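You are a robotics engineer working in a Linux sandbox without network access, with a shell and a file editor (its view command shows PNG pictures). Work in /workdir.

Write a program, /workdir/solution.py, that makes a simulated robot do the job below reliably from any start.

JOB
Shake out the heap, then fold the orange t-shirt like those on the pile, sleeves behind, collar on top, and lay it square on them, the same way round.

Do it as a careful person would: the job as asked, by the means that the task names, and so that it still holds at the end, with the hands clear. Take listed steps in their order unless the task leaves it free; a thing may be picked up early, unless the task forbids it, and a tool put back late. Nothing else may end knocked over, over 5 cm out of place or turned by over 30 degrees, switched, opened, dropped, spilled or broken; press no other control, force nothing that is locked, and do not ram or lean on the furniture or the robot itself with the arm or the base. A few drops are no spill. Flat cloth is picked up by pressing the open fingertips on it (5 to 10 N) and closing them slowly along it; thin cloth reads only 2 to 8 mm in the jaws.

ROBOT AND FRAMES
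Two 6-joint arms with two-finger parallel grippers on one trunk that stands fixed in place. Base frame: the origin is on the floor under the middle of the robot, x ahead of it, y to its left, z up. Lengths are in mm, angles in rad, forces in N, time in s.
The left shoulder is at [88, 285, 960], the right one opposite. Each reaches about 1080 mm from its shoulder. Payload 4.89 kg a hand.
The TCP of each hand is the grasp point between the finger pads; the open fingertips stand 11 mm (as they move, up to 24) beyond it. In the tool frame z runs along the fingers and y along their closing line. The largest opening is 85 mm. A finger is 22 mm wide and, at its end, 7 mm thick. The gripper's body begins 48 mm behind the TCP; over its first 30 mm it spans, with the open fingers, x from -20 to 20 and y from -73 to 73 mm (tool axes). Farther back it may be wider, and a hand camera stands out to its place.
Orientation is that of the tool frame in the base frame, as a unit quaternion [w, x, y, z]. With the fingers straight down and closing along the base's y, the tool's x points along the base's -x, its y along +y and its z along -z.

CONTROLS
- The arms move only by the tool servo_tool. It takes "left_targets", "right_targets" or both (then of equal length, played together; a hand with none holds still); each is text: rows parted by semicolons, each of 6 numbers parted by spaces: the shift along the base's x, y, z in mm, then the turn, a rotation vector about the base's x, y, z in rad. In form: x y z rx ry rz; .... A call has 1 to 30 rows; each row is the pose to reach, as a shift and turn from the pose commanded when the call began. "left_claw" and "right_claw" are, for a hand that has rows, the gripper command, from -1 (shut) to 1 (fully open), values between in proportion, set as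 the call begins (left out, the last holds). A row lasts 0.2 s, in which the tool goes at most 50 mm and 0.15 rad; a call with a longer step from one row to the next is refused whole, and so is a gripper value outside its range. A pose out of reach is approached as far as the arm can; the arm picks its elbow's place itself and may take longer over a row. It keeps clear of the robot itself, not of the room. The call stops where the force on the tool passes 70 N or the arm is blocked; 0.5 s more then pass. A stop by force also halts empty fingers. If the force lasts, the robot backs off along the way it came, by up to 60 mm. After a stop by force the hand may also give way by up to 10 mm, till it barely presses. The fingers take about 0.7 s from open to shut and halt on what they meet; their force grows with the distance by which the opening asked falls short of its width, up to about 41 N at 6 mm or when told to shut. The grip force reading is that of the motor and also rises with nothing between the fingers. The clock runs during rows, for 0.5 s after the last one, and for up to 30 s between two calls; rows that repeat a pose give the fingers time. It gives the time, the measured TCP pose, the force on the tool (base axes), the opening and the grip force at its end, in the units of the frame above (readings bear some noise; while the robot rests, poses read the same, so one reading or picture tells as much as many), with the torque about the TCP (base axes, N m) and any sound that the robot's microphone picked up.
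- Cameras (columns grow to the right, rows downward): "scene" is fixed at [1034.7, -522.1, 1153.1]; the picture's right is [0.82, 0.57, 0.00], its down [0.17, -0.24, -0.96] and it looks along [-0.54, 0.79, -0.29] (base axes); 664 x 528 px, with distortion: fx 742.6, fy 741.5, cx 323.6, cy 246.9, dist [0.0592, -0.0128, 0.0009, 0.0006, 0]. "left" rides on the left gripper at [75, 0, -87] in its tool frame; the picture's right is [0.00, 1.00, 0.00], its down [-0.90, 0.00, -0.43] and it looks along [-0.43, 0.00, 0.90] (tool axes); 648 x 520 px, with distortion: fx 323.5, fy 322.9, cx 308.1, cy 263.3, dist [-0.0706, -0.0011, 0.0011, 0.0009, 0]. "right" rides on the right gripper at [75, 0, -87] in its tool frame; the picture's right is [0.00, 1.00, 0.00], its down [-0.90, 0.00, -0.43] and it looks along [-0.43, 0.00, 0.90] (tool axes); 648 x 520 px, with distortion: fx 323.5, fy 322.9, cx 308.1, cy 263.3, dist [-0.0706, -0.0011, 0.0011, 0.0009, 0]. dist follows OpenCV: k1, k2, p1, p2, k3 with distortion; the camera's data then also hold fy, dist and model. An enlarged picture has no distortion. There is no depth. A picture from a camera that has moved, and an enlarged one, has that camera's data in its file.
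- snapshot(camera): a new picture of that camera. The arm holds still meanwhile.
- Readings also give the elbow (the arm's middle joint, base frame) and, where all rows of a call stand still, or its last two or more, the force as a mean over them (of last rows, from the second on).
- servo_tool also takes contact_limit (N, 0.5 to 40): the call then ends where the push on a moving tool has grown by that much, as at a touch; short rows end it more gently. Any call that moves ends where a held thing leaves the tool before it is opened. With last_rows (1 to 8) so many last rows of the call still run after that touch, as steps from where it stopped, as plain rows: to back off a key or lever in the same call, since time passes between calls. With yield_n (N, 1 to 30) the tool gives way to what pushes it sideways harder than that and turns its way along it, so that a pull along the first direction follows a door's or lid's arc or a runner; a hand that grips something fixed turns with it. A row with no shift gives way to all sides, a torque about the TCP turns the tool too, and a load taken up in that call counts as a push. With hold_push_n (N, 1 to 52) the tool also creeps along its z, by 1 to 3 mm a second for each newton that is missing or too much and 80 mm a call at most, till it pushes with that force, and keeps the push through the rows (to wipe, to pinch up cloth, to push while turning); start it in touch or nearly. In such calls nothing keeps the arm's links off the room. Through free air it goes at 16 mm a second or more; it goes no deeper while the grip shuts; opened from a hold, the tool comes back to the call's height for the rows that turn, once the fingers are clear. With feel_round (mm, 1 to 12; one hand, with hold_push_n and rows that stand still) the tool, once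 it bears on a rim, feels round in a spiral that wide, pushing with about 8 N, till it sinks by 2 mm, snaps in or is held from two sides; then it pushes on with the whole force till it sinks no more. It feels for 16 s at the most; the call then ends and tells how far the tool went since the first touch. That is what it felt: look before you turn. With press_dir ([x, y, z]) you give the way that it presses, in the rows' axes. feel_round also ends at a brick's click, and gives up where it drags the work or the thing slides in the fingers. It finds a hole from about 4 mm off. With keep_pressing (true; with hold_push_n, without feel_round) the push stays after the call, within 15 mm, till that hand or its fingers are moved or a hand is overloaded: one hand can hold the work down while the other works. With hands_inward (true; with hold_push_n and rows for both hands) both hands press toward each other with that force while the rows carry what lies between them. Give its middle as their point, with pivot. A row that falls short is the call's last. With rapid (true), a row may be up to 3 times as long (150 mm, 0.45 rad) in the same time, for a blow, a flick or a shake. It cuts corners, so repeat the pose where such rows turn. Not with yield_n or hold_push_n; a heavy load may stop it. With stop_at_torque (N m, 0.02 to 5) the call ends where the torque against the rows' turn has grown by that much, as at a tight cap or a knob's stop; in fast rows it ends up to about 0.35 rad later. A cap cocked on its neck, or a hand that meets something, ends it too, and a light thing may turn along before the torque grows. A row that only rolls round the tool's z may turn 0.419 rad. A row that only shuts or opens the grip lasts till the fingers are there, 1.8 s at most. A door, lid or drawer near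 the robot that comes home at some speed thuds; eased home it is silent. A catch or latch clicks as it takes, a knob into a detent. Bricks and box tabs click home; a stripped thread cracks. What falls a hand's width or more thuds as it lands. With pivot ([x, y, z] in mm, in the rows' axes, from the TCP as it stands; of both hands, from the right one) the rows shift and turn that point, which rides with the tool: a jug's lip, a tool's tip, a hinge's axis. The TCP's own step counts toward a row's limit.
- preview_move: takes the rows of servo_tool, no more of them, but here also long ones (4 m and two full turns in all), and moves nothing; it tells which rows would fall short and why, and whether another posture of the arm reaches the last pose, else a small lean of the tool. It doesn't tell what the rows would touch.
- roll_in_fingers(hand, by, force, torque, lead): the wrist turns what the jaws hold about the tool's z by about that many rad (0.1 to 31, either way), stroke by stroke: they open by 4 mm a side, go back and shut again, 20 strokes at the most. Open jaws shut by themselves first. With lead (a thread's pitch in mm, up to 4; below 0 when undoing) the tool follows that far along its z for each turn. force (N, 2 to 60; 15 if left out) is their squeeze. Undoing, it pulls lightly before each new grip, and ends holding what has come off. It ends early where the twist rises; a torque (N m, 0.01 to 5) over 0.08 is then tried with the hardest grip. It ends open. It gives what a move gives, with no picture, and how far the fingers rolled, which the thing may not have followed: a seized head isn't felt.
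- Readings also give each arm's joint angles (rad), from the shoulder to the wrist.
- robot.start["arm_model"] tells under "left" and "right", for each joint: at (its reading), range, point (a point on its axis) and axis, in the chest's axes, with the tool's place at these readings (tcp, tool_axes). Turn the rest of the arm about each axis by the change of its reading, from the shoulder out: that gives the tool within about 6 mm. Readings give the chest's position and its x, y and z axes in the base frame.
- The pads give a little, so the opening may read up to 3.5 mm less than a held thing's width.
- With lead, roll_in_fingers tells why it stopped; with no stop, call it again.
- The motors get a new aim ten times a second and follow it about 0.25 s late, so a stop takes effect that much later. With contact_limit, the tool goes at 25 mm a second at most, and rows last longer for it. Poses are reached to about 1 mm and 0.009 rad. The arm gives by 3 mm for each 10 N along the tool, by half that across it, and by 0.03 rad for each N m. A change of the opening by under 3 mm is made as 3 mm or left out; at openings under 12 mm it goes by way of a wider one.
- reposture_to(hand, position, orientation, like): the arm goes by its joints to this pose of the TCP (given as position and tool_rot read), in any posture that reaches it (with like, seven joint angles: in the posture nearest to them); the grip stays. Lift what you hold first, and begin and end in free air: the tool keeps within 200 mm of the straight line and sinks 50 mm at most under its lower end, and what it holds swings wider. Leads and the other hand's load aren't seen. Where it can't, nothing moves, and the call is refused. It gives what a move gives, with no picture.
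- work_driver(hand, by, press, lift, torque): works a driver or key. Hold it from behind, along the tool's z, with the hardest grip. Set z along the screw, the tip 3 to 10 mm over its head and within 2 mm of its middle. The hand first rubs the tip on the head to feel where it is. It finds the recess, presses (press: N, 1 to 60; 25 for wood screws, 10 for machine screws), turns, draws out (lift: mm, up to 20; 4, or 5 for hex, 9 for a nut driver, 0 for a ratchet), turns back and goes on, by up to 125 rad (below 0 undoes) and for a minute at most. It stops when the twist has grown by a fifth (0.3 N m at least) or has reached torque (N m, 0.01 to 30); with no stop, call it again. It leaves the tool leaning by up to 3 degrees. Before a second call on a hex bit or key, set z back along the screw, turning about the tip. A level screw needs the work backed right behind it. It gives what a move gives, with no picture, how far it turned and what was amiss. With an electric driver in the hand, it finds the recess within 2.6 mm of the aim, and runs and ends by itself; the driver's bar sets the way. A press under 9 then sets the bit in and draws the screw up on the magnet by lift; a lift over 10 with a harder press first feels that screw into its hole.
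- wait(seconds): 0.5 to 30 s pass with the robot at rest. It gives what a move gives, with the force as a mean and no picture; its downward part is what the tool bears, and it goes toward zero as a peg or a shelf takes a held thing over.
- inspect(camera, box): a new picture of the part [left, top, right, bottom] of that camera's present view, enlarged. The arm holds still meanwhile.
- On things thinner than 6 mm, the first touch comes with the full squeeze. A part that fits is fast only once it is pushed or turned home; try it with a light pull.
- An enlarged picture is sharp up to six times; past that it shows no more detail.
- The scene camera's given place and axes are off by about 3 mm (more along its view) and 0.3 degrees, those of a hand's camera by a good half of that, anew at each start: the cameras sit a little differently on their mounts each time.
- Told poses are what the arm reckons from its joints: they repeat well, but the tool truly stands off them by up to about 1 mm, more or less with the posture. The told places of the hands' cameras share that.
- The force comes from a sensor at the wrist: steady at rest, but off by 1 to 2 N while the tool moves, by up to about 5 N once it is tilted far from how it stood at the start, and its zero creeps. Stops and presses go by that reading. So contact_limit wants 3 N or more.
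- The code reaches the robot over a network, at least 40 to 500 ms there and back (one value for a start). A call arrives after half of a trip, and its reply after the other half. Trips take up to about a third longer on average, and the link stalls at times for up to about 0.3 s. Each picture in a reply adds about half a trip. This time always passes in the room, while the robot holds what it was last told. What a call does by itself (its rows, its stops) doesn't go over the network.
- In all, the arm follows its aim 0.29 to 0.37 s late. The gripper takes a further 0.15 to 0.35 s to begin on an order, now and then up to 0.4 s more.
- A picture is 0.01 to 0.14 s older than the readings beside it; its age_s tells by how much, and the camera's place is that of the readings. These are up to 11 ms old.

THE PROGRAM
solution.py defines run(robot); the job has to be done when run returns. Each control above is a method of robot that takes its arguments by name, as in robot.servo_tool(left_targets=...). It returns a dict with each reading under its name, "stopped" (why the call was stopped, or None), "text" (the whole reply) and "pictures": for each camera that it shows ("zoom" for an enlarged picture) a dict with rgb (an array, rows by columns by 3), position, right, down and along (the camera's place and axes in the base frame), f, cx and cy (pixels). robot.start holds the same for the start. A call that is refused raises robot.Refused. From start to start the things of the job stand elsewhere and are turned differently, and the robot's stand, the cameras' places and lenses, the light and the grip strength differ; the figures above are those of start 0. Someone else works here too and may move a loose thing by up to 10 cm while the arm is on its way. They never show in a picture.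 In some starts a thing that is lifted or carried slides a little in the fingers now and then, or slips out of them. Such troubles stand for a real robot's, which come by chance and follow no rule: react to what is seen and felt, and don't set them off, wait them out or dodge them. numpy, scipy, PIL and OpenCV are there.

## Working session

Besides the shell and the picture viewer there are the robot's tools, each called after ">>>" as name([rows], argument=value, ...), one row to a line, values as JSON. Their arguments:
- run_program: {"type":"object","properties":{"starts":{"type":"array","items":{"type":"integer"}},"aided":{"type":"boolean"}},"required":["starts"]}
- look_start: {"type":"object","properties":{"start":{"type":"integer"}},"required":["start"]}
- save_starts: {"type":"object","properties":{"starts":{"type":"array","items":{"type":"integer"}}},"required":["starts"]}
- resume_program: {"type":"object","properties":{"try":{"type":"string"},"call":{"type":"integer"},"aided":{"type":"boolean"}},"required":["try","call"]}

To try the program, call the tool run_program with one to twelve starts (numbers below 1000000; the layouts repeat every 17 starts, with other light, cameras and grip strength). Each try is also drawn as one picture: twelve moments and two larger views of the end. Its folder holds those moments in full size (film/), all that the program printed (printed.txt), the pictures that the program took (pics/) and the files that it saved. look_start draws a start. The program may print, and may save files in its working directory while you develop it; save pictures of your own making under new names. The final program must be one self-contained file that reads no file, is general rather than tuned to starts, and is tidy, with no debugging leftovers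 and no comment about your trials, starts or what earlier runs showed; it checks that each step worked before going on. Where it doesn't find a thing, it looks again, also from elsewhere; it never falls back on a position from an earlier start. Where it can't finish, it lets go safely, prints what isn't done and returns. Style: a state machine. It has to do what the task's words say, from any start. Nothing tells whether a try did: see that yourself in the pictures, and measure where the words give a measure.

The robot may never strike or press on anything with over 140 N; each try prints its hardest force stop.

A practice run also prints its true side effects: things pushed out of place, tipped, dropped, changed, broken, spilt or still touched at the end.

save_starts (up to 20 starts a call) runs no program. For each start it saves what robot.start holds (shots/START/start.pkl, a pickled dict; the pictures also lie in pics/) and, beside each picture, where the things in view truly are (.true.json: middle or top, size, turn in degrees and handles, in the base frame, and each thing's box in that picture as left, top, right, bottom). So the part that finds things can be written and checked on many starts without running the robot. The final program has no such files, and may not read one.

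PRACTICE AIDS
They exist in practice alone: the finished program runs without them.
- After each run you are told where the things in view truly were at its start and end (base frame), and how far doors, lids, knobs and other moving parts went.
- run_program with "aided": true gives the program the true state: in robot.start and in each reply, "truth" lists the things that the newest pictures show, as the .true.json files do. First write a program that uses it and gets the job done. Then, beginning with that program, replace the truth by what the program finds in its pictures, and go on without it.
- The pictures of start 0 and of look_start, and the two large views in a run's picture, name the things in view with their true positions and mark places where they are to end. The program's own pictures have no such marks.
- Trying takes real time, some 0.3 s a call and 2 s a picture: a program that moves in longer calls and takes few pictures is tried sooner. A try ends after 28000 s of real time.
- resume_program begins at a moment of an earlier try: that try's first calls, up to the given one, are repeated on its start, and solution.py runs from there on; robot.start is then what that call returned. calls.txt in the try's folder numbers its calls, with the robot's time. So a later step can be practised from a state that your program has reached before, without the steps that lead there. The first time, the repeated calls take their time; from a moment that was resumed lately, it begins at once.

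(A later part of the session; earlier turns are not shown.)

View /workdir/tmp/a.png

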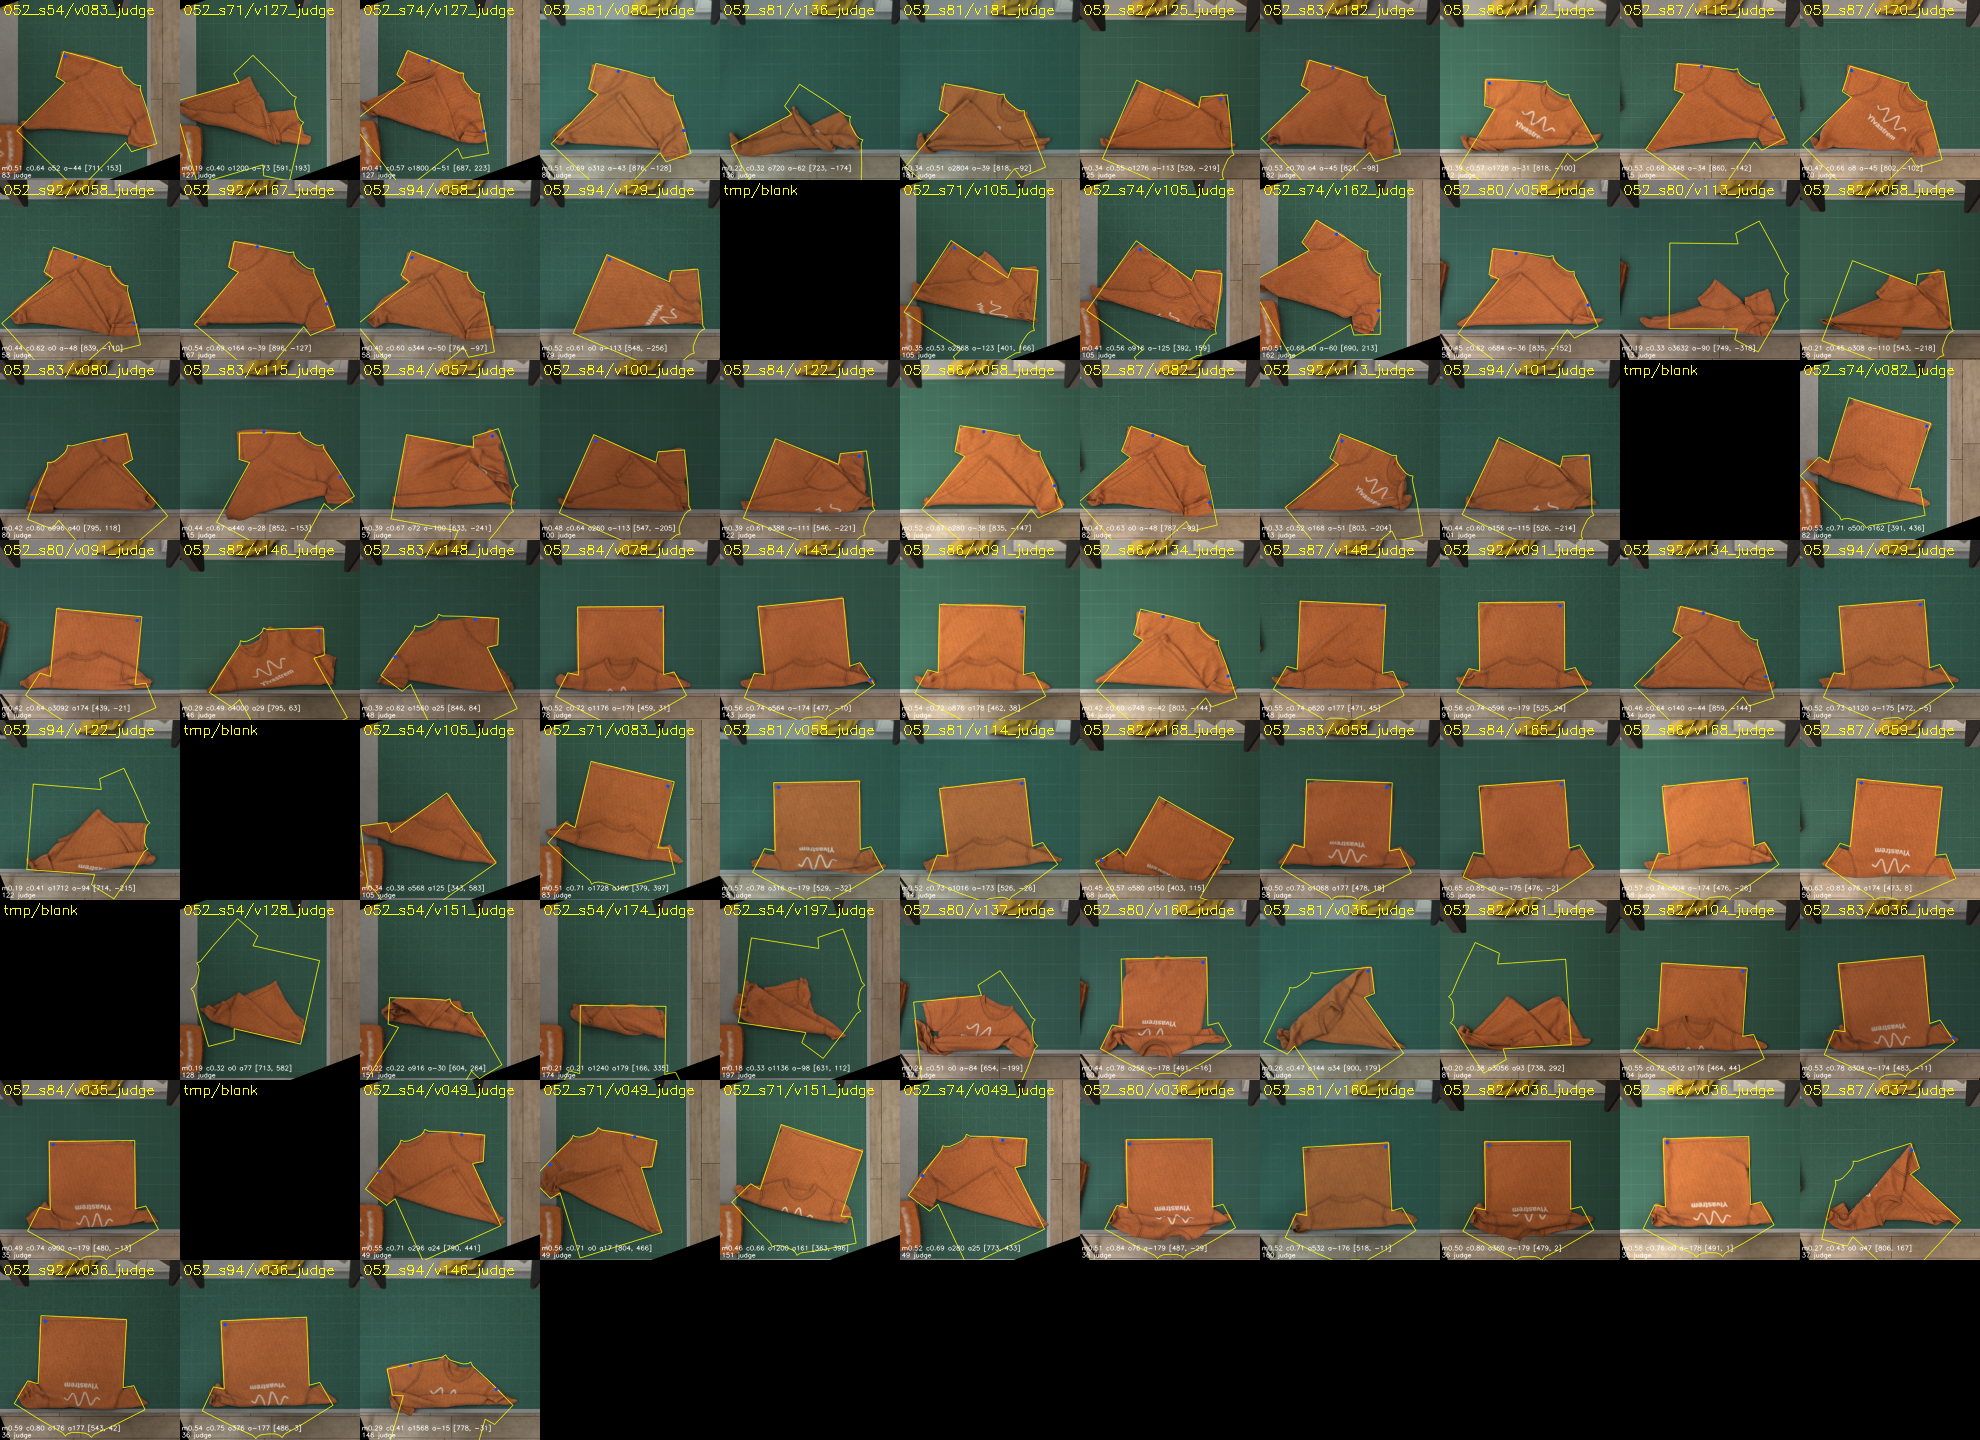

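```bash
cd /workdir && wc -l src/*.py && cat tmp/mk.sh && cat src/d_job.py
```

```text
  121 src/a_geometry.py
  251 src/b_vision.py
  246 src/c_arms.py
  707 src/d_job.py
  101 src/hook.py
 1426 total
#!/bin/bash
# mk.sh 'python settings' | mk.sh final
cd /workdir; cat src/a_geometry.py src/b_vision.py src/c_arms.py src/d_job.py > solution.py
if [ "$1" != final ]; then cat src/hook.py >> solution.py; [ -n "$2" ] && cat $2 >> solution.py; echo "$1" >> solution.py; else sed -i '/#DEV$/d' solution.py; fi
python3 -c "import solution"
class Span:
    """Two hands that hold one edge of the cloth and move as one."""

    def __init__(self, arms):
        left, right = (arms.at(hand)[:2] for hand in HANDS)
        self.middle = (left + right) / 2
        self.gap = norm(left - right)
        self.angle = angle_of(left - right) - np.pi / 2
        self.yaws = {hand: arms.at(hand)[3] - self.angle for hand in HANDS}

    def poses(self, middle, z, angle, wider=0.0, leans=(0.0, 0.0)):
        """Both TCP poses, with the fingertips about a middle and at height z."""
        frame = Frame(middle, angle)
        return {hand: behind(pose(frame.xy((0, SIDE[hand] * (self.gap + wider) / 2)), z,
                                  angle + self.yaws[hand], lean * frame.ahead)) for hand, lean in zip(HANDS, leans)}


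# The held edge's progress and height in a fold, as shares of its whole way. The flap hangs
# about plumb from it: on a lower path it drags the shirt along, on a steeper one it pleats.
ARCH_UP = [(0.08, 0.14), (0.3, 0.36), (0.48, 0.48), (0.58, 0.45)]
ARCH_DOWN = [(0.97, 0.06), (1.0, 0.0)]


def drape(length, t):
    """Reach and height of the held edge of cloth that lies flat at t = 0 and hangs at t = pi / 2."""
    return length * abs(math.cos(t)) ** 1.48, length * math.sin(t) ** 1.48


# ---------------------------------------------------------------- the place of work

class Bench(Frame):
    """Where each step is done. The shirt is spread with its hem near the origin and its collar ahead.

    eye           the hand whose camera looks over the bench
    parking       where each hand waits
    trails        for each hand that may shake the shirt, from where to where it then trails it
    drawing       the axes along which the shirt is drawn out
    sleeve_hands  the hand that takes the sleeve in each side fold
    hem_pull      how far short of its flat place, and how high, the hem is held to draw the shirt nearer
    packet        where the folded shirt is taken up, with its fold ahead
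    stacking      where the pile stands to receive it
    leans         how the left and the right hand lean as they lay it on the pile
    pile_aside    where the pile waits meanwhile, if it is in the way
    shirt_aside   where the shirt is put down after trouble
    """


class SideBench(Bench):
    """The robot faces the table's long side: there is room beside the pile, in reach of both hands."""

    def __init__(self, near, right, pile):
        super().__init__((near, max(min(0, pile.polygon[:, 1].min() - 300), right + 250)), 0)
        self.eye = "right"
        self.parking = {hand: self.xy((-30, 380 * SIDE[hand])) for hand in HANDS}
        self.trails = {hand: self.xy([(130, -280 * SIDE[hand]), (130, 235 * SIDE[hand])]) for hand in HANDS}
        self.drawing = Frame(self.origin, 0)
        self.sleeve_hands = {1: "left", -1: "right"}
        self.hem_pull = (0, 15)
        self.packet = Frame(self.xy((130, -105)), 0)
        self.stacking = self.xy((150, 160))
        self.leans = (0.5, 0.5)
        self.pile_aside = None
        self.shirt_aside = self.xy((150, -170))


class EndBench(Bench):
    """The table's end lies before the left arm, and the right hand reaches only round its near corner."""

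    def __init__(self, near, right):
        corner = Frame((near, right), 0)
        super().__init__(corner.xy((114, 184)), 0.35)
        self.eye = "left"
        self.parking = {"left": corner.xy((70, 490)), "right": corner.xy((180, -220))}
        self.trails = {"left": corner.xy([(355, 50), (305, 535)])}
        self.drawing = Frame(corner.xy((170, 275)), -0.26)
        self.sleeve_hands = {1: "left", -1: "left"}
        self.hem_pull = (115, 200)
        self.packet = Frame(corner.xy((432, 118)), -0.18)
        self.stacking = corner.xy((175, 215))
        self.leans = (0.0, 0.5)
        self.pile_aside = corner.xy((105, 565))
        self.shirt_aside = corner.xy((430, 150))


# ---------------------------------------------------------------- the job

TABLE_HEIGHT, PILE_HEIGHT = 730.0, 42.0      # first guesses; both are felt before they matter
BENCH_VIEW = [90, 0, 530, 353]               # the part of a hand's picture that is clear of the fingers
SPACING = 68.0                               # how far from its middle each hand grips the folded shirt
TAPER = 8.0                                  # the side folds run inward toward the hem, which ends hidden
ALL_LAYERS = 4.8                             # the least opening with the whole fold in the jaws
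LIGHT_PRESS, FIRM_PRESS = 3.0, 22.0          # N that slide one shirt alone, and the whole pile
MOST_VISITS = 36


class Job:
    """The states of the job. Each is a method that returns the next state, or None at the end."""

    def __init__(self, robot):
        self.arms = Arms(robot)
        self.visits = Counter()
        self.table = TABLE_HEIGHT
        self.pile_top = TABLE_HEIGHT + PILE_HEIGHT
        self.mat = None           # x of the mat's near edge, y of its right and left ends
        self.bench = None         # the place of work
        self.pile = None          # the pile as last seen
        self.size = None          # the length and width of its shirts
        self.slid = np.zeros(2)   # the way it was last slid
        self.home = None          # where the pile belongs, once it has been moved
        self.fetched = False      # whether it stands on the bench
        self.where = None         # where the shirt was last seen or put
        self.shirt = None         # its last Fit or Box
        self.folds = {}           # the side folds made so far
        self.grips = {}           # the fingertip poses for the next touch or pinch
        self.on_pile = False      # whether it was laid on the pile
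        self.spreads = 0          # how often it was spread since it was last shaken out
        self.left_to_do = "the shirt is not shaken out, folded or laid on the pile"

    def run(self, state=None):
        state = state or self.survey
        try:
            while state:
                self.visits[state.__name__] += 1
                if self.visits[state.__name__] > MOST_VISITS:
                    raise GiveUp(f"too many attempts at '{state.__name__}'")
                state = self.attempt(state)
            print("Done: the shirt lies folded on the pile.")
        except GiveUp as reason:
            self.stand_down()
            print(f"Not done: {self.left_to_do} ({reason}).")

    def attempt(self, state):
        try:
            return state()
        except Missed as miss:
            print(f"{state.__name__}: {miss}")
            return state
        except (Trouble, ValueError) as trouble:
            print(f"{state.__name__}: {trouble}")
            return self.recover

    # ------------------------------------------------------------ looking

    def parked(self, hand):
        return pose(self.bench.parking[hand], self.table + 220, self.bench.angle)

    def park(self, *hands):
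        self.arms.go({hand: self.parked(hand) for hand in hands}, opening=OPEN)

    def out_of_the_way(self, hand):
        return shifted(self.parked(hand), (-60, 100 * SIDE[hand]), 50)

    def on_table(self, point):
        near, right, _ = self.mat
        return point[0] > near + 10 and point[1] > right

    def look_at_bench(self, hand=None, aside=20):
        """The plan of the bench and the shirt's outline in it."""
        hand = hand or self.bench.eye
        view = pose(self.bench.xy((50, aside * SIDE[hand])), self.table + 470, self.bench.angle, 0.13 * self.bench.ahead)
        goals = {hand: view}
        if not self.arms.holding:
            goals[OTHER[hand]] = self.parked(OTHER[hand])
        self.arms.go(goals, opening=OPEN)
        plan = Plan(self.arms.picture(hand, BENCH_VIEW), self.table + 4)
        return plan, plan.outline_at(self.where, without=filled(self.pile.polygon, 25))

    def look_down(self, hand, point, surface):
        """The plan of a surface from a camera plumb over a point."""
        for side in (SIDE[hand], -SIDE[hand]):
            for lean in np.arange(0, 1.0, 0.03):
                view = pose(point, surface + 410, -side * np.pi / 2, (lean, 0.27 * side))
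                view[:3] -= rotation(view).apply(CAMERA_IN_TOOL)
                if posture(hand, view)[0] > 8:
                    break
            if not self.arms.posts or self.arms.room(hand, view) > 4:
                break
        self.arms.go({hand: view, OTHER[hand]: self.parked(OTHER[hand])}, rest=1, opening=OPEN)
        return Plan(self.arms.picture(hand), surface)

    def look_at_pile(self):
        """Measure the pile from above, following it if it is not where it was."""
        point = self.pile.origin
        for aside in ((0, 0), (0, -100), (-100, 0), (0, 60)):
            plan = self.look_down("left", point + aside, self.pile_top - 12)
            fit = find_folded(plan)
            if fit is None:
                continue
            outline = outlines(plan.cloth & filled(fit.polygon, 40))[0]
            box = Box(outline, fit.angle)
            if box.own(plan.printed(fit.polygon).mean(axis=0))[0] > 0:
                box = Box(outline, fit.angle + np.pi)
            if norm(box.origin - point - aside) < 45:
                return box
            point = box.origin
        raise Trouble("the pile is not in sight")

    # ------------------------------------------------------------ finding things

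    def survey(self):
        """Find the mat, the pile and the shirt, and choose the place of work."""
        pictures = []
        for x, lean in ((640, 0.13), (600, -0.35), (680, 0.45)):
            self.arms.go({hand: pose((x, 180 + 200 * SIDE[hand]), self.table + 470, 0, (lean, 0)) for hand in HANDS},
                         rest=1, opening=OPEN)
            pictures += [self.arms.picture(hand) for hand in HANDS]
            plans = [Plan(picture, self.table) for picture in pictures]
            mat = find_mat(plans)
            piles = [fit for fit in (find_folded(Plan(picture, self.pile_top - 20)) for picture in pictures) if fit]
            if mat is None or not piles:
                continue
            pile = max(piles, key=lambda fit: fit.match)
            heaps = [outline for plan in plans for outline in outlines(plan.cloth & ~filled(pile.polygon, 60), 12000)]
            if heaps:
                break
        else:
            raise GiveUp("the mat, the pile or the shirt is not in sight")
        self.where = np.mean([centroid(outline) for outline in heaps], axis=0)
        self.pile = Box(pile.polygon, pile.angle)
        if self.bench is not None:
            return self.make_room
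        near, right, left = self.mat = mat
        if right > -150:
            self.bench = EndBench(near, right)
            self.arms.posts, self.arms.leftmost = find_posts(pictures[-2:], self.table, near - 20), left + 130
        else:
            self.bench = SideBench(near, right, pile)
        hand = self.bench.eye
        self.grips = {hand: pose(find_bare_spot(plans, self.bench.xy((60, 200 * SIDE[hand]))), self.table)}
        return self.measure

    def measure(self):
        """Feel the heights of the pile and the table, and take the pile's size."""
        self.pile = self.look_at_pile()
        self.pile_top = self.arms.touch("left", self.pressing_pose(self.pile_top), 25)
        self.pile = self.look_at_pile()
        self.size = self.pile.size
        ((hand, tips),) = self.grips.items()
        self.table = self.arms.touch(hand, tips, 25)
        self.arms.lift(hand)
        return self.make_room

    def make_room(self):
        """Slide the pile off the bench, if it stands there."""
        place = self.home if self.bench.pile_aside is None else self.bench.pile_aside
        if place is not None and not self.bring_pile(place):
            return self.make_room
        self.fetched = False
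        return self.find_end

    def bring_pile(self, place):
        """Whether the pile stands square at a place. If it does not, one step is taken toward that."""
        self.pile = self.look_at_pile()
        lag = (self.pile.size - self.size) @ np.abs(self.slid @ turning(self.pile.angle))
        if lag > 15:
            self.pile.origin += self.slid * lag / 2
            self.arms.touch("left", self.pressing_pose(self.pile_top), 32)
            self.arms.slide("left", LIGHT_PRESS, -lag * self.slid)
        elif norm(self.pile.origin - place) > 22:
            self.move_pile(place, self.pile_top)
        else:
            return True
        return False

    def pressing_pose(self, z, shift=(0, 0)):
        """On the pile, with the arm kept back from the mat's left end before and after a shift."""
        back = np.clip(self.pile.origin[1] + max(shift[1], 0) + 155 - self.mat[2], 0, 45)
        return pose(self.pile.origin - (0, back), z, self.pile.angle - np.pi / 2)

    def move_pile(self, place, top):
        """Slide the pile to a place. Returns the height at which its top was felt."""
        if self.home is None:
            self.home = self.pile.origin
        shift = place - self.pile.origin
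        top = self.arms.touch("left", self.pressing_pose(top, shift), 32)
        self.slid = unit(shift)
        self.arms.slide("left", FIRM_PRESS, shift + 10 * self.slid)
        self.pile.origin = place
        return top

    # ------------------------------------------------------------ shaking out

    def find_end(self):
        """Choose the end of the heap that lies farthest out, on the side away from the pile."""
        for _ in range(3):
            hand = "left" if self.where[1] > -80 else "right"
            plan = self.look_down(hand, self.where, self.table + 10)
            outline = plan.outline_at(self.where, without=filled(self.pile.polygon, 25))
            if outline is None:
                return self.survey
            was, self.where = self.where, centroid(outline)
            if norm(self.where - was) < 50:
                break
        for end, inward in ends_of(outline, distances(outline, self.where) + 0.15 * distances(outline, self.pile.origin)):
            point = end + 32 * inward
            if not self.on_table(point) or depth_in(self.pile.polygon, point) > -45:
                continue
            for hand in self.bench.trails:
                tips = self.arms.pinch_pose(hand, point, self.table, inward)
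                if tips is not None:
                    self.grips = {hand: tips}
                    return self.pick_up
        raise GiveUp("the shirt lies out of reach")

    def pick_up(self):
< truncated lines 318-428 >
... seen, weight, hand, corner in sorted(corners, key=lambda c: -c[0] - 0.5 * c[1]):
            point, normal = fit.edge_near(corner * [1, sides[hand]], 18)
            tips = self.arms.pinch_pose(hand, point, self.table, perp(normal))
            if seen > 0.4 and tips is not None and self.on_table(tips):
                print("corner", "hem" if corner is HEM_CORNER else "sleeve", round(seen, 2), round(fit.match, 2))  #DEV
                return {hand: tips}
        return None

    @staticmethod
    def sleeves_open(fit):
        return min(fit.sleeve_share(side) for side in (1, -1)) > 0.85

    def lies_flat(self, fit):
        hem = self.bench.own(fit.xy((-SHIRT_LENGTH, 0)))
        placed = abs(wrap(fit.angle - self.bench.angle)) < 0.15 and 0 < hem[0] < 75 and abs(hem[1]) < 60
        sharp = all(fit.agrees_at(HEM_CORNER * [1, side], 70) > 0.7
                    and depth_in(fit.outline, fit.xy(fit.hem_corner(side))) > -9.5 for side in (1, -1))
        return placed and sharp and fit.match > 0.68 and fit.cover > 0.94 and self.sleeves_open(fit)

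    def spread(self):
        """Hold the shirt by both sleeves, shake it and lay it face down, collar away."""
        try:
            self.arms.pinch(self.grips, 30, above=90)
        except Missed:
            return self.judge
        self.spreads += 1
        span = self.stretch(self.bench, 390)
        self.arms.shake(110)
        self.lay(span, self.bench, 390, -30, 372)
        return self.judge

    # ------------------------------------------------------------ folding

    def look_at_folds(self):
        """Follow the shirt through its side folds; one that went wrong shows in the outline."""
        _, outline = self.look_at_bench()
        if outline is None:
            raise Trouble("the shirt is not in sight")
        self.shirt = fit = Fit(Pattern(self.folds, taper=TAPER), outline, self.shirt)
        if fit.match < 0.55 or fit.cover < 0.9 or fit.outside > 2500:
            raise Trouble("the shirt is not folded neatly")
        own = fit.own(outline)
        for side in self.folds:
            edge = (side * own[:, 1] > 40) & (own[:, 0] < -60) & (own[:, 0] > 30 - SHIRT_LENGTH)
            self.folds[side] = float(np.median(own[edge] @ (-TAPER / SHIRT_LENGTH, side)))
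        return fit, own

    def fold_side(self):
        """Fold one side with its sleeve onto the back."""
        fit, own = self.look_at_folds()
        side = -1 if 1 in self.folds else 1
        half = self.pile.width / 2 + 1
        line = half + np.clip(half - self.folds.get(-side, half), -8, 8)
        far = self.bench.sleeve_hands[side]
        near = OTHER[far]
        tip = own[np.argmax(own @ unit((0.3, side)))]
        corners = {far: (tip - (12, 14 * side), 12, 0.3, 16), near: (fit.hem_corner(side) + (25, -8 * side), 8, 0.4, 10)}
        tips, paths = {}, {}
        for hand, (corner, depth, lean, lands) in corners.items():
            point = inside(fit.outline, fit.xy(corner), depth)
            tips[hand] = self.arms.corner_pinch(hand, point - 12 * fit.ahead, self.table, lean * fit.ahead)
            # A pinch that closes along the fold takes up cloth as the flap turns over round it.
            taken_up = 3 + 34 * math.sin(tips[hand][3] - fit.angle) ** 2
            way = 2 * (fit.own(point) @ (-TAPER / SHIRT_LENGTH, side) - line) - taken_up
            paths[hand] = [behind(shifted(tips[hand], -side * fit.left * way * share, lands * share + way * height))
                           for share, height in ARCH_UP + ARCH_DOWN]
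        self.arms.pinch(tips, 26)
        self.arms.go(paths, step=25)
        self.arms.let_go(HANDS, 30)
        self.park(*HANDS)
        self.folds[side] = line
        return self.fold_hem if len(self.folds) == 2 else self.fold_side

    def fold_hem(self):
        """Draw the shirt nearer by its hem and lay the hem over onto the shoulders."""
        fit, own = self.look_at_folds()

        def middle(along):
            across = own[np.abs(own[:, 0] - along) < 20, 1]
            return (np.median(across[across > 30]) + np.median(across[across < -30])) / 2

        hem = np.median(own[(np.abs(own[:, 1]) < 75) & (own[:, 0] < -300), 0])
        grip = fit.xy((hem + 12, middle(hem + 35)))
        strip = Frame(grip, angle_of(fit.xy((-70, middle(-70))) - grip))
        self.arms.pinch({hand: pose(strip.xy((0, SPACING * SIDE[hand])), self.table, strip.angle - SIDE[hand] * np.pi / 2)
                         for hand in HANDS}, 40)
        span = Span(self.arms)
        start = strip.xy((-max(self.bench.own(fit.origin)[0] - 290, 30), 0))
        spared, height = self.bench.hem_pull
        self.arms.go(together(span.poses(strip.xy((-15, 0)), self.table + 15, strip.angle),
                              span.poses(start + spared * strip.ahead, self.table + height, strip.angle)), step=30)

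        def swing(end, part):
            way = norm(end - start)
            return together(*(span.poses(start + (end - start) * share, self.table + 15 + 8 * share + way * height,
                                         angle_of(end - start)) for share, height in part if share * way > spared + 20))

        short = np.clip(2 * self.pile.length + hem + 12, 14, 22)
        strip = Frame(start, strip.angle)
        self.arms.go(swing(strip.xy((-hem - 24 - short, 0)), ARCH_UP), step=35, rest=1)
        collar = self.find_collar(strip, -hem - 24)
        away = unit(collar - start)
        self.arms.go(swing(collar - short * away, ARCH_DOWN), step=35)
        self.arms.let_go(HANDS, 30, sweep=35 * away)
        self.where = collar - away * self.pile.length / 2
        self.left_to_do = "the shirt is not laid on the pile"
        return self.turn_shirt

    def find_collar(self, strip, along):
        """The middle of the collar end, which each hand sees past its fingers on its own side."""
        ends = []
        for hand in HANDS:
            outline = Plan(self.arms.picture(hand), self.table + 6).outline_at(strip.xy((along - 60, 0)))
            own = strip.own(outline if outline is not None else np.zeros((0, 2))) * [1, SIDE[hand]]
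            own = own[(np.abs(own[:, 0] - along + 30) < 80) & (own[:, 1] > 0) & (own[:, 1] < 130)]
            tip = own[:, 0].max(initial=0)
            edge = own[(own[:, 0] < tip - 45) & (own[:, 0] > tip - 90) & (own[:, 1] > 55), 1]
            if len(edge) < 8 or abs(tip - along) > 45:
                raise Trouble("the shoulders are not in sight")
            ends.append((tip, SIDE[hand] * np.median(edge)))
        print("collar", round(along), np.round(ends).tolist())  #DEV
        return strip.xy(np.mean(ends, axis=0))

    def look_at_packet(self):
        """Measure the folded shirt from above."""
        for _ in range(3):
            plan = self.look_down(self.bench.eye, self.where, self.table + 15)
            outline = plan.outline_at(self.where, without=filled(self.pile.polygon, 20))
            if outline is None:
                break
            was, self.shirt = self.where, Box(outline, self.shirt.angle)
            self.where = self.shirt.origin
            if norm(self.where - was) < 45:
                return self.shirt
        raise Trouble("the shirt is not in sight")

    def turn_shirt(self):
        """Slide the folded shirt round on the table, till its fold points away."""
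        box = self.look_at_packet()
        if np.abs(box.size - self.pile.size + (8, 0)).max() > 20 or box.sticks_out > 12:
            raise Trouble("the shirt is not folded neatly")
        place = self.bench.packet
        turn = wrap(place.angle + np.pi - box.angle)
        if abs(turn) < 0.2 and norm(place.origin - box.origin) < 22:
            return self.fetch_pile
        self.park("left")
        self.arms.touch("right", pose(box.origin, self.table + 22, self.bench.angle - turn / 2), 24)
        self.arms.slide("right", LIGHT_PRESS, place.origin - box.origin, turn)
        self.where, self.shirt = place.origin, Frame(place.origin, box.angle + turn)
        return self.turn_shirt

    # ------------------------------------------------------------ stacking

    def fetch_pile(self):
        """Slide the pile to where both hands reach over it."""
        self.fetched = True
        return self.take_up if self.bring_pile(self.bench.stacking) else self.fetch_pile

    def take_up(self):
        """Pinch the fold at both its corners, through all the layers."""
        box = self.look_at_packet()
        for depth in (16, 22, 26):
            self.arms.pinch({hand: pose(box.xy((depth - box.length / 2, -SPACING * SIDE[hand])), self.table + 4,
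                                        wrap(box.angle + np.pi) - SIDE[hand] * np.pi / 2) for hand in HANDS},
                            2 * depth + 18)
            if min(self.arms.width(hand) for hand in HANDS) > ALL_LAYERS:
                return self.stack
            self.arms.let_go(HANDS, 50)
        raise Trouble("the fingers do not get the whole fold")

    def stack(self):
        """Lift the shirt till it hangs, lay it chest up on the pile, collar first, and draw it into place."""
        span, pile, box = Span(self.arms), self.pile, self.shirt
        length, away = box.length - 16, span.angle
        top = self.pile_top + length + 45
        rise = [span.poses(box.xy((box.length / 2 - drape(length, t)[0] - 25 * t, 0)),
                           self.table + 20 + drape(length, t)[1], away, 3 * t) for t in np.linspace(0, np.pi / 2, 6)[1:]]
        hanging = box.xy((box.length / 2 - 45, 0))
        self.arms.go(together(*rise, span.poses(hanging, top, away, 5)), step=30)
        self.arms.go(span.poses(hanging, top, away, 20), step=3, contact_limit=3)
        span, leans = Span(self.arms), np.array(self.bench.leans)
        end, turn = 32 - pile.length / 2, wrap(pile.angle - away)
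        beyond = end + length + 21
        self.on_pile = True
        self.arms.go(together(*(span.poses(hanging + share * (pile.xy((beyond, 0)) - hanging), top, away + share * turn,
                                           -3, share * leans) for share in np.linspace(0, 1, 7)[1:])), step=30, rest=3)

        def over_pile(along, height):
            return span.poses(pile.xy((along, 0)), self.pile_top + height, away + turn, -3, leans)

        self.arms.go(together(*(over_pile(beyond - drape(length, t)[0], 22 + drape(length, t)[1] - 11 * t)
                                for t in np.linspace(1.45, 0, 8)), over_pile(end, 22)), step=25)
        self.arms.let_go(HANDS, 30, sweep=-40 * pile.ahead, rise=5)
        return self.check_stack

    def check_stack(self):
        """See that the shirt lies square on the pile with its print up, here and back in the pile's place."""
        plan = self.look_down("left", self.pile.origin, self.pile_top + 10)
        outline = plan.outline_at(self.pile.origin)
        if outline is None or not plan.shows_print(outline):
            raise Trouble("the shirt does not lie chest up on the pile")
        box = Box(outline, self.pile.angle)
        along, across = box.own(plan.printed(outline).mean(axis=0))
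        print("print at", round(along), round(across))  #DEV
        square = np.abs(box.size - self.size).max() < 24 and box.sticks_out < 13
        to_collar, to_fold = box.length / 2 - along, box.length / 2 + along
        if not square or abs(across) > 16 or max(to_collar - PRINT_TO_COLLAR, to_fold + PRINT_TO_COLLAR - self.size[0]) > 18:
            raise Trouble("the shirt does not lie neatly on the pile")
        self.pile.origin = box.origin
        self.left_to_do = "the pile is not back in its place"
        if self.home is not None and norm(box.origin - self.home) > 12:
            return self.return_stack
        self.park(*HANDS)
        return None

    def return_stack(self):
        """Slide the pile, with the shirt on it, back to where it stood."""
        if self.move_pile(self.home, self.pile_top + 22) < self.pile_top + 4:
            raise Trouble("the pile has not grown")
        return self.check_stack

    # ------------------------------------------------------------ after trouble

    def recover(self):
        """Keep the shirt in one hand if it is still held, and start again from how things lie."""
        arms = self.arms
        self.left_to_do = "the shirt is not folded or laid on the pile"
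        if len(arms.holding) == 2:
            arms.let_go(["right"])
        pile_in_use = self.on_pile or self.fetched
        if arms.holding:
            return self.put_aside if pile_in_use or arms.holding[0] not in self.bench.trails else self.shake_out
        arms.let_go(HANDS, OPEN)
        if pile_in_use:
            return self.clear_pile
        return self.judge if self.visits["find_end"] else self.survey

    def clear_pile(self):
        """Take off what lies on or against the pile."""
        plan = self.look_down("left", self.pile.origin, self.pile_top - 12)
        outline = plan.outline_at(self.pile.origin)
        if outline is None:
            raise GiveUp("the pile is not in sight")
        end = min(outline, key=lambda point: depth_in(self.pile.polygon, point))
        inward = unit(self.pile.origin - end)
        if depth_in(self.pile.polygon, end) < -70:
            tips = self.arms.pinch_pose("left", end + 25 * inward, self.table, perp(inward))
        elif self.on_pile:
            tips = pose(self.pile.origin, self.pile_top + 20, self.pile.angle - np.pi / 2)
        else:
            return self.make_room
        if tips is None:
            raise GiveUp("the shirt lies out of reach")
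        self.on_pile = False
        self.arms.pinch({"left": tips}, 50, above=120)
        return self.put_aside

    def put_aside(self):
        """Lift the shirt clear of the pile and lay it down beside it."""
        (hand,) = self.arms.holding
        here, self.where = self.arms.at(hand), self.bench.shirt_aside
        self.arms.go({hand: [pose(here[:2], self.table + 560, here[3]), pose(self.where, self.table + 560),
                             pose(self.where, self.table + 110)],
                      OTHER[hand]: self.out_of_the_way(OTHER[hand])}, opening=OPEN)
        self.arms.let_go([hand], OPEN)
        self.on_pile = False
        return self.clear_pile

    def stand_down(self):
        """Put down what is held, give the pile its place back and lift the hands clear."""
        if self.bench is None:
            return
        for step in (self.put_down, self.put_pile_back, lambda: self.park(*HANDS)):
            try:
                step()
            except Trouble as trouble:
                print(f"stand_down: {trouble}")

    def put_down(self):
        if len(self.arms.holding) == 2:
            self.arms.let_go(["right"])
        if self.arms.holding:
            self.put_aside()
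        self.arms.let_go(HANDS, OPEN)

    def put_pile_back(self):
        if self.home is not None and norm(self.pile.origin - self.home) > 20:
            self.move_pile(self.home, self.pile_top + 15)


def run(robot):
    Job(robot).run()
```

```bash
cd /workdir && cat src/a_geometry.py src/c_arms.py
```

```text
"""Shake out a heaped t-shirt, fold it like those on the pile and lay it on them.

The shirt is shaken and drawn out by two opposite corners, then laid face down by its
sleeves. Both sides are folded onto its back and the hem over them. The pile is slid within
reach of both hands, the folded shirt is turned over onto it, and the stack is slid back.
Class Job holds the states; each one looks first, acts, and names the state that follows.

Lengths are in mm and angles in rad, in the robot's base frame.
"""
import math
from collections import Counter

import cv2
import numpy as np
from scipy.ndimage import gaussian_filter1d
from scipy.spatial import cKDTree
from scipy.spatial.transform import Rotation

HANDS = ("left", "right")
OTHER = {"left": "right", "right": "left"}
SIDE = {"left": 1, "right": -1}


class Trouble(Exception):
    """A step did not work; the job goes on from what is seen and felt next."""


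class Missed(Trouble):
    """A step failed before it changed anything, so it can simply be done again."""


class GiveUp(Exception):
    """The job cannot be finished."""


# ---------------------------------------------------------------- plane geometry

def norm(v):
    return float(np.linalg.norm(v))


def unit(v):
    return np.asarray(v, float) / max(norm(v), 1e-9)


def wrap(a):
    return (a + np.pi) % (2 * np.pi) - np.pi


def heading(a):
    return np.array([math.cos(a), math.sin(a)])


def angle_of(v):
    return math.atan2(v[1], v[0])


def perp(v):
    return np.array([-v[1], v[0]])


def turning(a):
    return np.column_stack([heading(a), perp(heading(a))])


def distances(points, point):
    return np.linalg.norm(points - point, axis=1)


def resample(polygon, step=5.0, smooth=1.2):
    """Evenly spaced points round a polygon, and their outward normals."""
    p = np.array(polygon, float)
    if cv2.contourArea(p.astype(np.float32), oriented=True) < 0:
        p = p[::-1]
    p = np.vstack([p, p[:1]])
    run = np.r_[0, np.cumsum(np.linalg.norm(np.diff(p, axis=0), axis=1))]
    at = np.linspace(0, run[-1], int(run[-1] / step), endpoint=False)
    points = np.c_[np.interp(at, run, p[:, 0]), np.interp(at, run, p[:, 1])]
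    along = gaussian_filter1d(points, smooth, axis=0, order=1, mode="wrap")
    along /= np.maximum(np.linalg.norm(along, axis=1, keepdims=True), 1e-9)
    return points, np.c_[along[:, 1], -along[:, 0]]


def centroid(polygon):
    m = cv2.moments(polygon.astype(np.float32))
    return np.array([m["m10"], m["m01"]]) / m["m00"]


def depth_in(polygon, point):
    """How far a point lies inside a polygon; negative outside."""
    return cv2.pointPolygonTest(polygon.astype(np.float32), (float(point[0]), float(point[1])), True)


def inside(polygon, point, depth):
    """The place nearest to a point that lies at least so deep in a polygon."""
    near = point + np.stack(np.meshgrid(*[np.arange(-24.0, 25.0, 2.0)] * 2), -1).reshape(-1, 2)
    return min(near, key=lambda p: norm(p - point) + 5 * max(depth - depth_in(polygon, p), 0))


def ends_of(outline, score):
    """Points of an outline, from the highest score down, each with the way into the shape."""
    for end in outline[np.argsort(-score)][::8]:
        yield end, unit(outline[distances(outline, end) < 50].mean(axis=0) - end)


class Frame:
    """Axes on the table: the first points ahead, the second to the left of it."""

    def __init__(self, origin, angle):
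        self.origin = np.array(origin, float)
        self.angle = float(wrap(angle))
        self.ahead = heading(angle)
        self.left = perp(self.ahead)

    def xy(self, own):
        return np.asarray(own, float) @ turning(self.angle).T + self.origin

    def own(self, xy):
        return (np.asarray(xy, float) - self.origin) @ turning(self.angle)


# ---------------------------------------------------------------- the arms

# A pose is [x, y, z, yaw, lean_x, lean_y]. With yaw and lean zero the fingers point down and
# close along y; lean is the way the fingertips swing out, its length the angle from the plumb.
ARM_BASE = {"left": np.array([60.0, 420.0, 960.0]), "right": np.array([60.0, -420.0, 960.0])}
UPPER_ARM, FOREARM, WRIST_LINK, TOOL_LENGTH = 425.0, 392.0, 100.0, 242.0
WRIST_INWARD, ELBOW_INWARD = 134.0, 180.0    # from the forearm, to the wrist and to the elbow's cap
POST_CLEARANCE = 85.0                        # from the middle of a link to the middle of a post
FINGERS_DOWN = Rotation.from_quat([0, 1, 0, 0])
CAMERA_IN_TOOL = np.array([75.0, 0.0, -87.0])
FINGER_WIDTH = 22.0
OPEN, SHUT = 85.0, 0.0


def pose(xy, z, yaw=0.0, lean=(0.0, 0.0)):
    return np.array([xy[0], xy[1], z, yaw, lean[0], lean[1]], float)


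def shifted(q, xy=(0.0, 0.0), dz=0.0):
    return q + pose(xy, dz)


def rotation(q):
    return Rotation.from_rotvec([q[5], -q[4], 0]) * Rotation.from_rotvec([0, 0, q[3]]) * FINGERS_DOWN


def finger_length(opening):
    """How far the fingertips stand beyond the TCP."""
    return math.sqrt(57 ** 2 - (opening / 2 - 6) ** 2) - 33


def behind(tips, opening=SHUT, gap=0.0):
    """The TCP pose that puts the fingertips at a pose, or a gap short of it."""
    return tips - np.r_[rotation(tips).apply([0, 0, finger_length(opening) + gap]), 0, 0, 0]


def bearing(hand, xy):
    return angle_of(xy[:2] - ARM_BASE[hand][:2])


def posture(hand, q):
    """How much farther the arm could stretch at a TCP pose, and points along its links seen from above."""
    base, turned = ARM_BASE[hand], rotation(q)
    tool = turned.apply([0, 0, 1])
    wrist = q[:3] - TOOL_LENGTH * tool
    distance = norm((wrist - base)[:2])
    if distance < 200:
        return -1.0, wrist[None, :2]
    plane = Frame(base[:2], bearing(hand, wrist) + SIDE[hand] * math.asin(WRIST_INWARD / distance))
    joint = wrist - WRIST_LINK * unit(np.cross(tool, [*plane.left, 0]))
    out, up = plane.own(joint[:2])[0], joint[2] - base[2]
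    span = math.hypot(out, up)
    bend = math.acos(np.clip((UPPER_ARM ** 2 + span ** 2 - FOREARM ** 2) / (2 * UPPER_ARM * span), -1, 1))
    elbow = UPPER_ARM * math.cos(math.atan2(up, out) + bend)
    arm = np.array([(0, ELBOW_INWARD), (elbow, ELBOW_INWARD), (elbow, 0), (out, 0), (out - 20, WRIST_INWARD)])
    corners = np.vstack([plane.xy(arm * (1, -SIDE[hand])), wrist[:2], q[:2],
                         q[:2] + 0.7 * turned.apply(CAMERA_IN_TOOL)[:2]])
    return UPPER_ARM + FOREARM - span, np.linspace(corners[:-1], corners[1:], 15).reshape(-1, 2)


def together(*stages):
    """Turn a series of {hand: pose} into {hand: series of poses}."""
    return {hand: [stage[hand] for stage in stages] for hand in stages[0]}


class Arms:
    """Moves both hands through poses and keeps track of which of them hold cloth."""

    def __init__(self, robot):
        self.robot = robot
        self.reading = robot.start
        self.holding = []
        self.posts = []           # upright things to keep the links off
        self.leftmost = np.inf    # the y beyond which a wall may stand

    def room(self, hand, q):
        """How much the arm has to spare at a TCP pose, in reach and beside the wall and the posts."""
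        spare, links = posture(hand, q)
        return min(spare, self.leftmost - links[:, 1].max(),
                   *(distances(links, post).min() - POST_CLEARANCE for post in self.posts))

    def within_reach(self, hand, q):
        """A TCP pose, leaned about the fingertips as little as the reach and the posts allow."""
        tips = behind(q, gap=-2 * finger_length(SHUT))
        ways = bearing(hand, q) + np.array([0, 0.6, -0.6, 1.2, -1.2, 1.8, -1.8] if self.posts else [0])
        for lean in np.arange(0, 1.6, 0.02):
            for way in ways:
                leaned = behind(tips + pose((0, 0), 0, 0, lean * heading(way)))
                if self.room(hand, leaned) > 4:
                    return leaned
        raise Trouble(f"a place is out of the {hand} hand's reach")

    def pinch_pose(self, hand, xy, z, closing, near_yaw=None):
        """A fingertip pose that closes about along a line and leans only square to it, or None."""
        outward = bearing(hand, xy)
        near_yaw = outward if near_yaw is None else near_yaw
        wanted = near_yaw + wrap(2 * (angle_of(closing) - np.pi / 2 - near_yaw)) / 2
        for give in np.linspace(0, 1, 6):
            for best in [outward] + [outward - 1.2 * SIDE[hand]] * bool(self.posts):
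                yaw = wanted + give * wrap(2 * (best - wanted)) / 2
                way = heading(yaw) * np.sign(math.cos(yaw - best))
                for lean in np.arange(0, 0.25 + 0.4 * give, 0.02):
                    tips = pose(xy, z, yaw, lean * way)
                    if self.room(hand, behind(tips, 30)) > 8:
                        return tips
        return None

    def corner_pinch(self, hand, xy, z, lean):
        """A fingertip pose that leans at least so much and sets the fingers' lower corners on a point."""
        lean = self.within_reach(hand, behind(pose(xy + FINGER_WIDTH / 2 * unit(lean), z, angle_of(lean), lean)))[4:]
        camera_above = SIDE[hand] * np.pi * (norm(lean) > 0.62)
        return pose(xy + FINGER_WIDTH / 2 / math.cos(norm(lean)) * unit(lean), z, angle_of(lean) + camera_above, lean)

    def position(self, hand):
        return np.array(self.reading[hand + "_position"], float)

    def orientation(self, hand):
        return Rotation.from_quat(np.roll(self.reading[hand + "_tool_rot"], -1))

    def at(self, hand):
        """The hand's pose; the joints tell which whole turn of the yaw it is in."""
        turned = self.orientation(hand)
        tool = turned.apply([0, 0, 1])
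        lean = unit(tool[:2]) * math.acos(np.clip(-tool[2], -1, 1))
        yaw = angle_of((Rotation.from_rotvec([-lean[1], lean[0], 0]) * turned).apply([-1, 0, 0]))
        joints = self.reading[hand + "_joint angles"]
        rough = SIDE[hand] * (joints[6] - joints[0])
        return np.r_[self.position(hand), rough + wrap(yaw - rough), lean]

    def play(self, paths, opening=None, **options):
        """Send rows of poses. Returns whether a touch that was asked for ended them."""
        for first in range(0, max(map(len, paths.values())), 30):
            call = dict(options)
            for hand, path in paths.items():
                start, back = self.position(hand), self.orientation(hand).inv()
                rows = [np.r_[q[:3] - start, (rotation(q) * back).as_rotvec()] for q in path[first:first + 30]]
                call[hand + "_targets"] = ";".join(" ".join(f"{v:.4f}" for v in row) for row in rows)
                if opening is not None and hand not in self.holding:
                    call[hand + "_claw"] = 2 * opening / OPEN - 1
            try:
                self.reading = self.robot.servo_tool(**call)
            except self.robot.Refused as refusal:
                raise Trouble(f"a move was refused: {refusal}") from refusal
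            self.check_hold()
            stopped = self.reading["stopped"]
            if stopped and "contact_limit" in options and "blocked" not in stopped:
                return True
            if stopped and "left the tool" not in stopped:
                raise Trouble(stopped)
            if "hold_push_n" not in options:
                for hand, path in paths.items():
                    if norm(self.position(hand) - path[first:first + 30][-1][:3]) > 15:
                        raise Trouble(f"the {hand} hand fell short of its pose")
        return False

    def rows(self, goals, step):
        """Rows along straight lines through {hand: pose or list of poses}, the hands in step."""
        stops = {hand: [self.at(hand)] + [self.within_reach(hand, q) for q in np.atleast_2d(goal)]
                 for hand, goal in goals.items()}
        paths = {hand: [] for hand in goals}
        for k in range(1, max(map(len, stops.values()))):
            legs = {hand: (q[min(k - 1, len(q) - 1)], q[min(k, len(q) - 1)]) for hand, q in stops.items()}
            count = max(max(norm((b - a)[:3]) / step, math.hypot(b[3] - a[3], norm((b - a)[4:])) / 0.12)
                        for a, b in legs.values())
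            for hand, (a, b) in legs.items():
                paths[hand] += list(np.linspace(a, b, max(math.ceil(count), 1) + 1)[1:])
        return paths

    def go(self, goals, step=45.0, rest=0, **options):
        """Move through {hand: pose or list of poses}. Near posts every row is kept clear of them."""
        paths = self.rows(goals, step)
        if self.posts:
            paths = self.rows(paths, step + 2)
        return self.play({hand: path + path[-1:] * rest for hand, path in paths.items()}, **options)

    def stay(self, hands, rows, **options):
        self.play({hand: [self.at(hand)] * rows for hand in hands}, **options)

    def width(self, hand):
        return self.reading[hand + "_grip_width"]

    def gripping(self, hand):
        return 0.6 < self.width(hand) < 25

    def check_hold(self):
        held, self.holding = self.holding, [hand for hand in self.holding if self.gripping(hand)]
        if held != self.holding:
            raise Trouble("the shirt slipped out of the fingers")

    def pinch(self, tips, opening, above=70):
        """Press the open fingertips on the cloth at {hand: pose} and close them along it."""
        gaps = {hand: 8 + FINGER_WIDTH / 2 * math.tan(norm(q[4:])) for hand, q in tips.items()}
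        self.go({hand: [shifted(behind(q, opening), dz=above), behind(q, opening, gaps[hand])]
                 for hand, q in tips.items()}, opening=opening)
        self.stay(tips, 3, hold_push_n=7)
        self.grip(list(tips), hold_push_n=7)

    def grip(self, hands, **options):
        self.stay(hands, 1, opening=SHUT, **options)
        if not all(self.gripping(hand) for hand in hands):
            self.let_go(hands)
            raise Missed("the fingers closed on nothing")
        self.holding += hands

    def let_go(self, hands, opening=40, sweep=(0.0, 0.0), rise=0.0):
        """Open the fingers, draw them off the cloth along sweep and rise, and lift them."""
        self.holding = [hand for hand in self.holding if hand not in hands]
        self.stay(hands, 1, opening=opening)
        way = [(np.multiply(sweep, share), dz) for share, dz in ((0.28, rise), (1, rise), (1, 70))]
        self.go({hand: [shifted(self.at(hand), *move) for move in way] for hand in hands}, step=30)

    def shake(self, drop):
        here = {hand: self.at(hand) for hand in self.holding}
        self.play({hand: ([shifted(q, dz=-drop)] * 2 + [q] * 2) * 2 for hand, q in here.items()}, rapid=True)

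    def feel(self, hand, start, way):
        """Move the open fingers from a pose along a way till they touch. Returns how far they went."""
        self.go({hand: [shifted(start, dz=50), start]}, opening=OPEN)
        if not self.go({hand: start + np.r_[way, 0, 0, 0]}, contact_limit=3):
            self.lift(hand)
            raise Missed("the fingers found nothing to touch")
        return float((self.position(hand) - start[:3]) @ unit(way))

    def touch(self, hand, tips, margin):
        """Lower the open fingers onto a surface within a margin of a pose. Returns its height."""
        return tips[2] + margin - self.feel(hand, shifted(behind(tips, OPEN), dz=margin), (0, 0, -2 * margin))

    def slide(self, hand, push, shift, turn=0.0):
        """Press on what the fingers touch and take it along by a shift and a turn."""
        pressing = {"hold_push_n": push, "press_dir": [0, 0, -1]}
        for _ in range(4):
            self.stay([hand], 3, **pressing)
            if self.reading[hand + "_contact_force"][2] > 0.8 * push - 2:
                break
        self.go({hand: self.at(hand) + pose(shift, 0, turn)}, step=20, **pressing)
        self.lift(hand)

    def lift(self, hand):
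        self.go({hand: shifted(self.at(hand), dz=70)})

    def picture(self, hand, box=None):
        if box is None:
            return self.robot.snapshot(camera=hand)["pictures"][hand]
        return self.robot.inspect(camera=hand, box=box)["pictures"]["zoom"]
```

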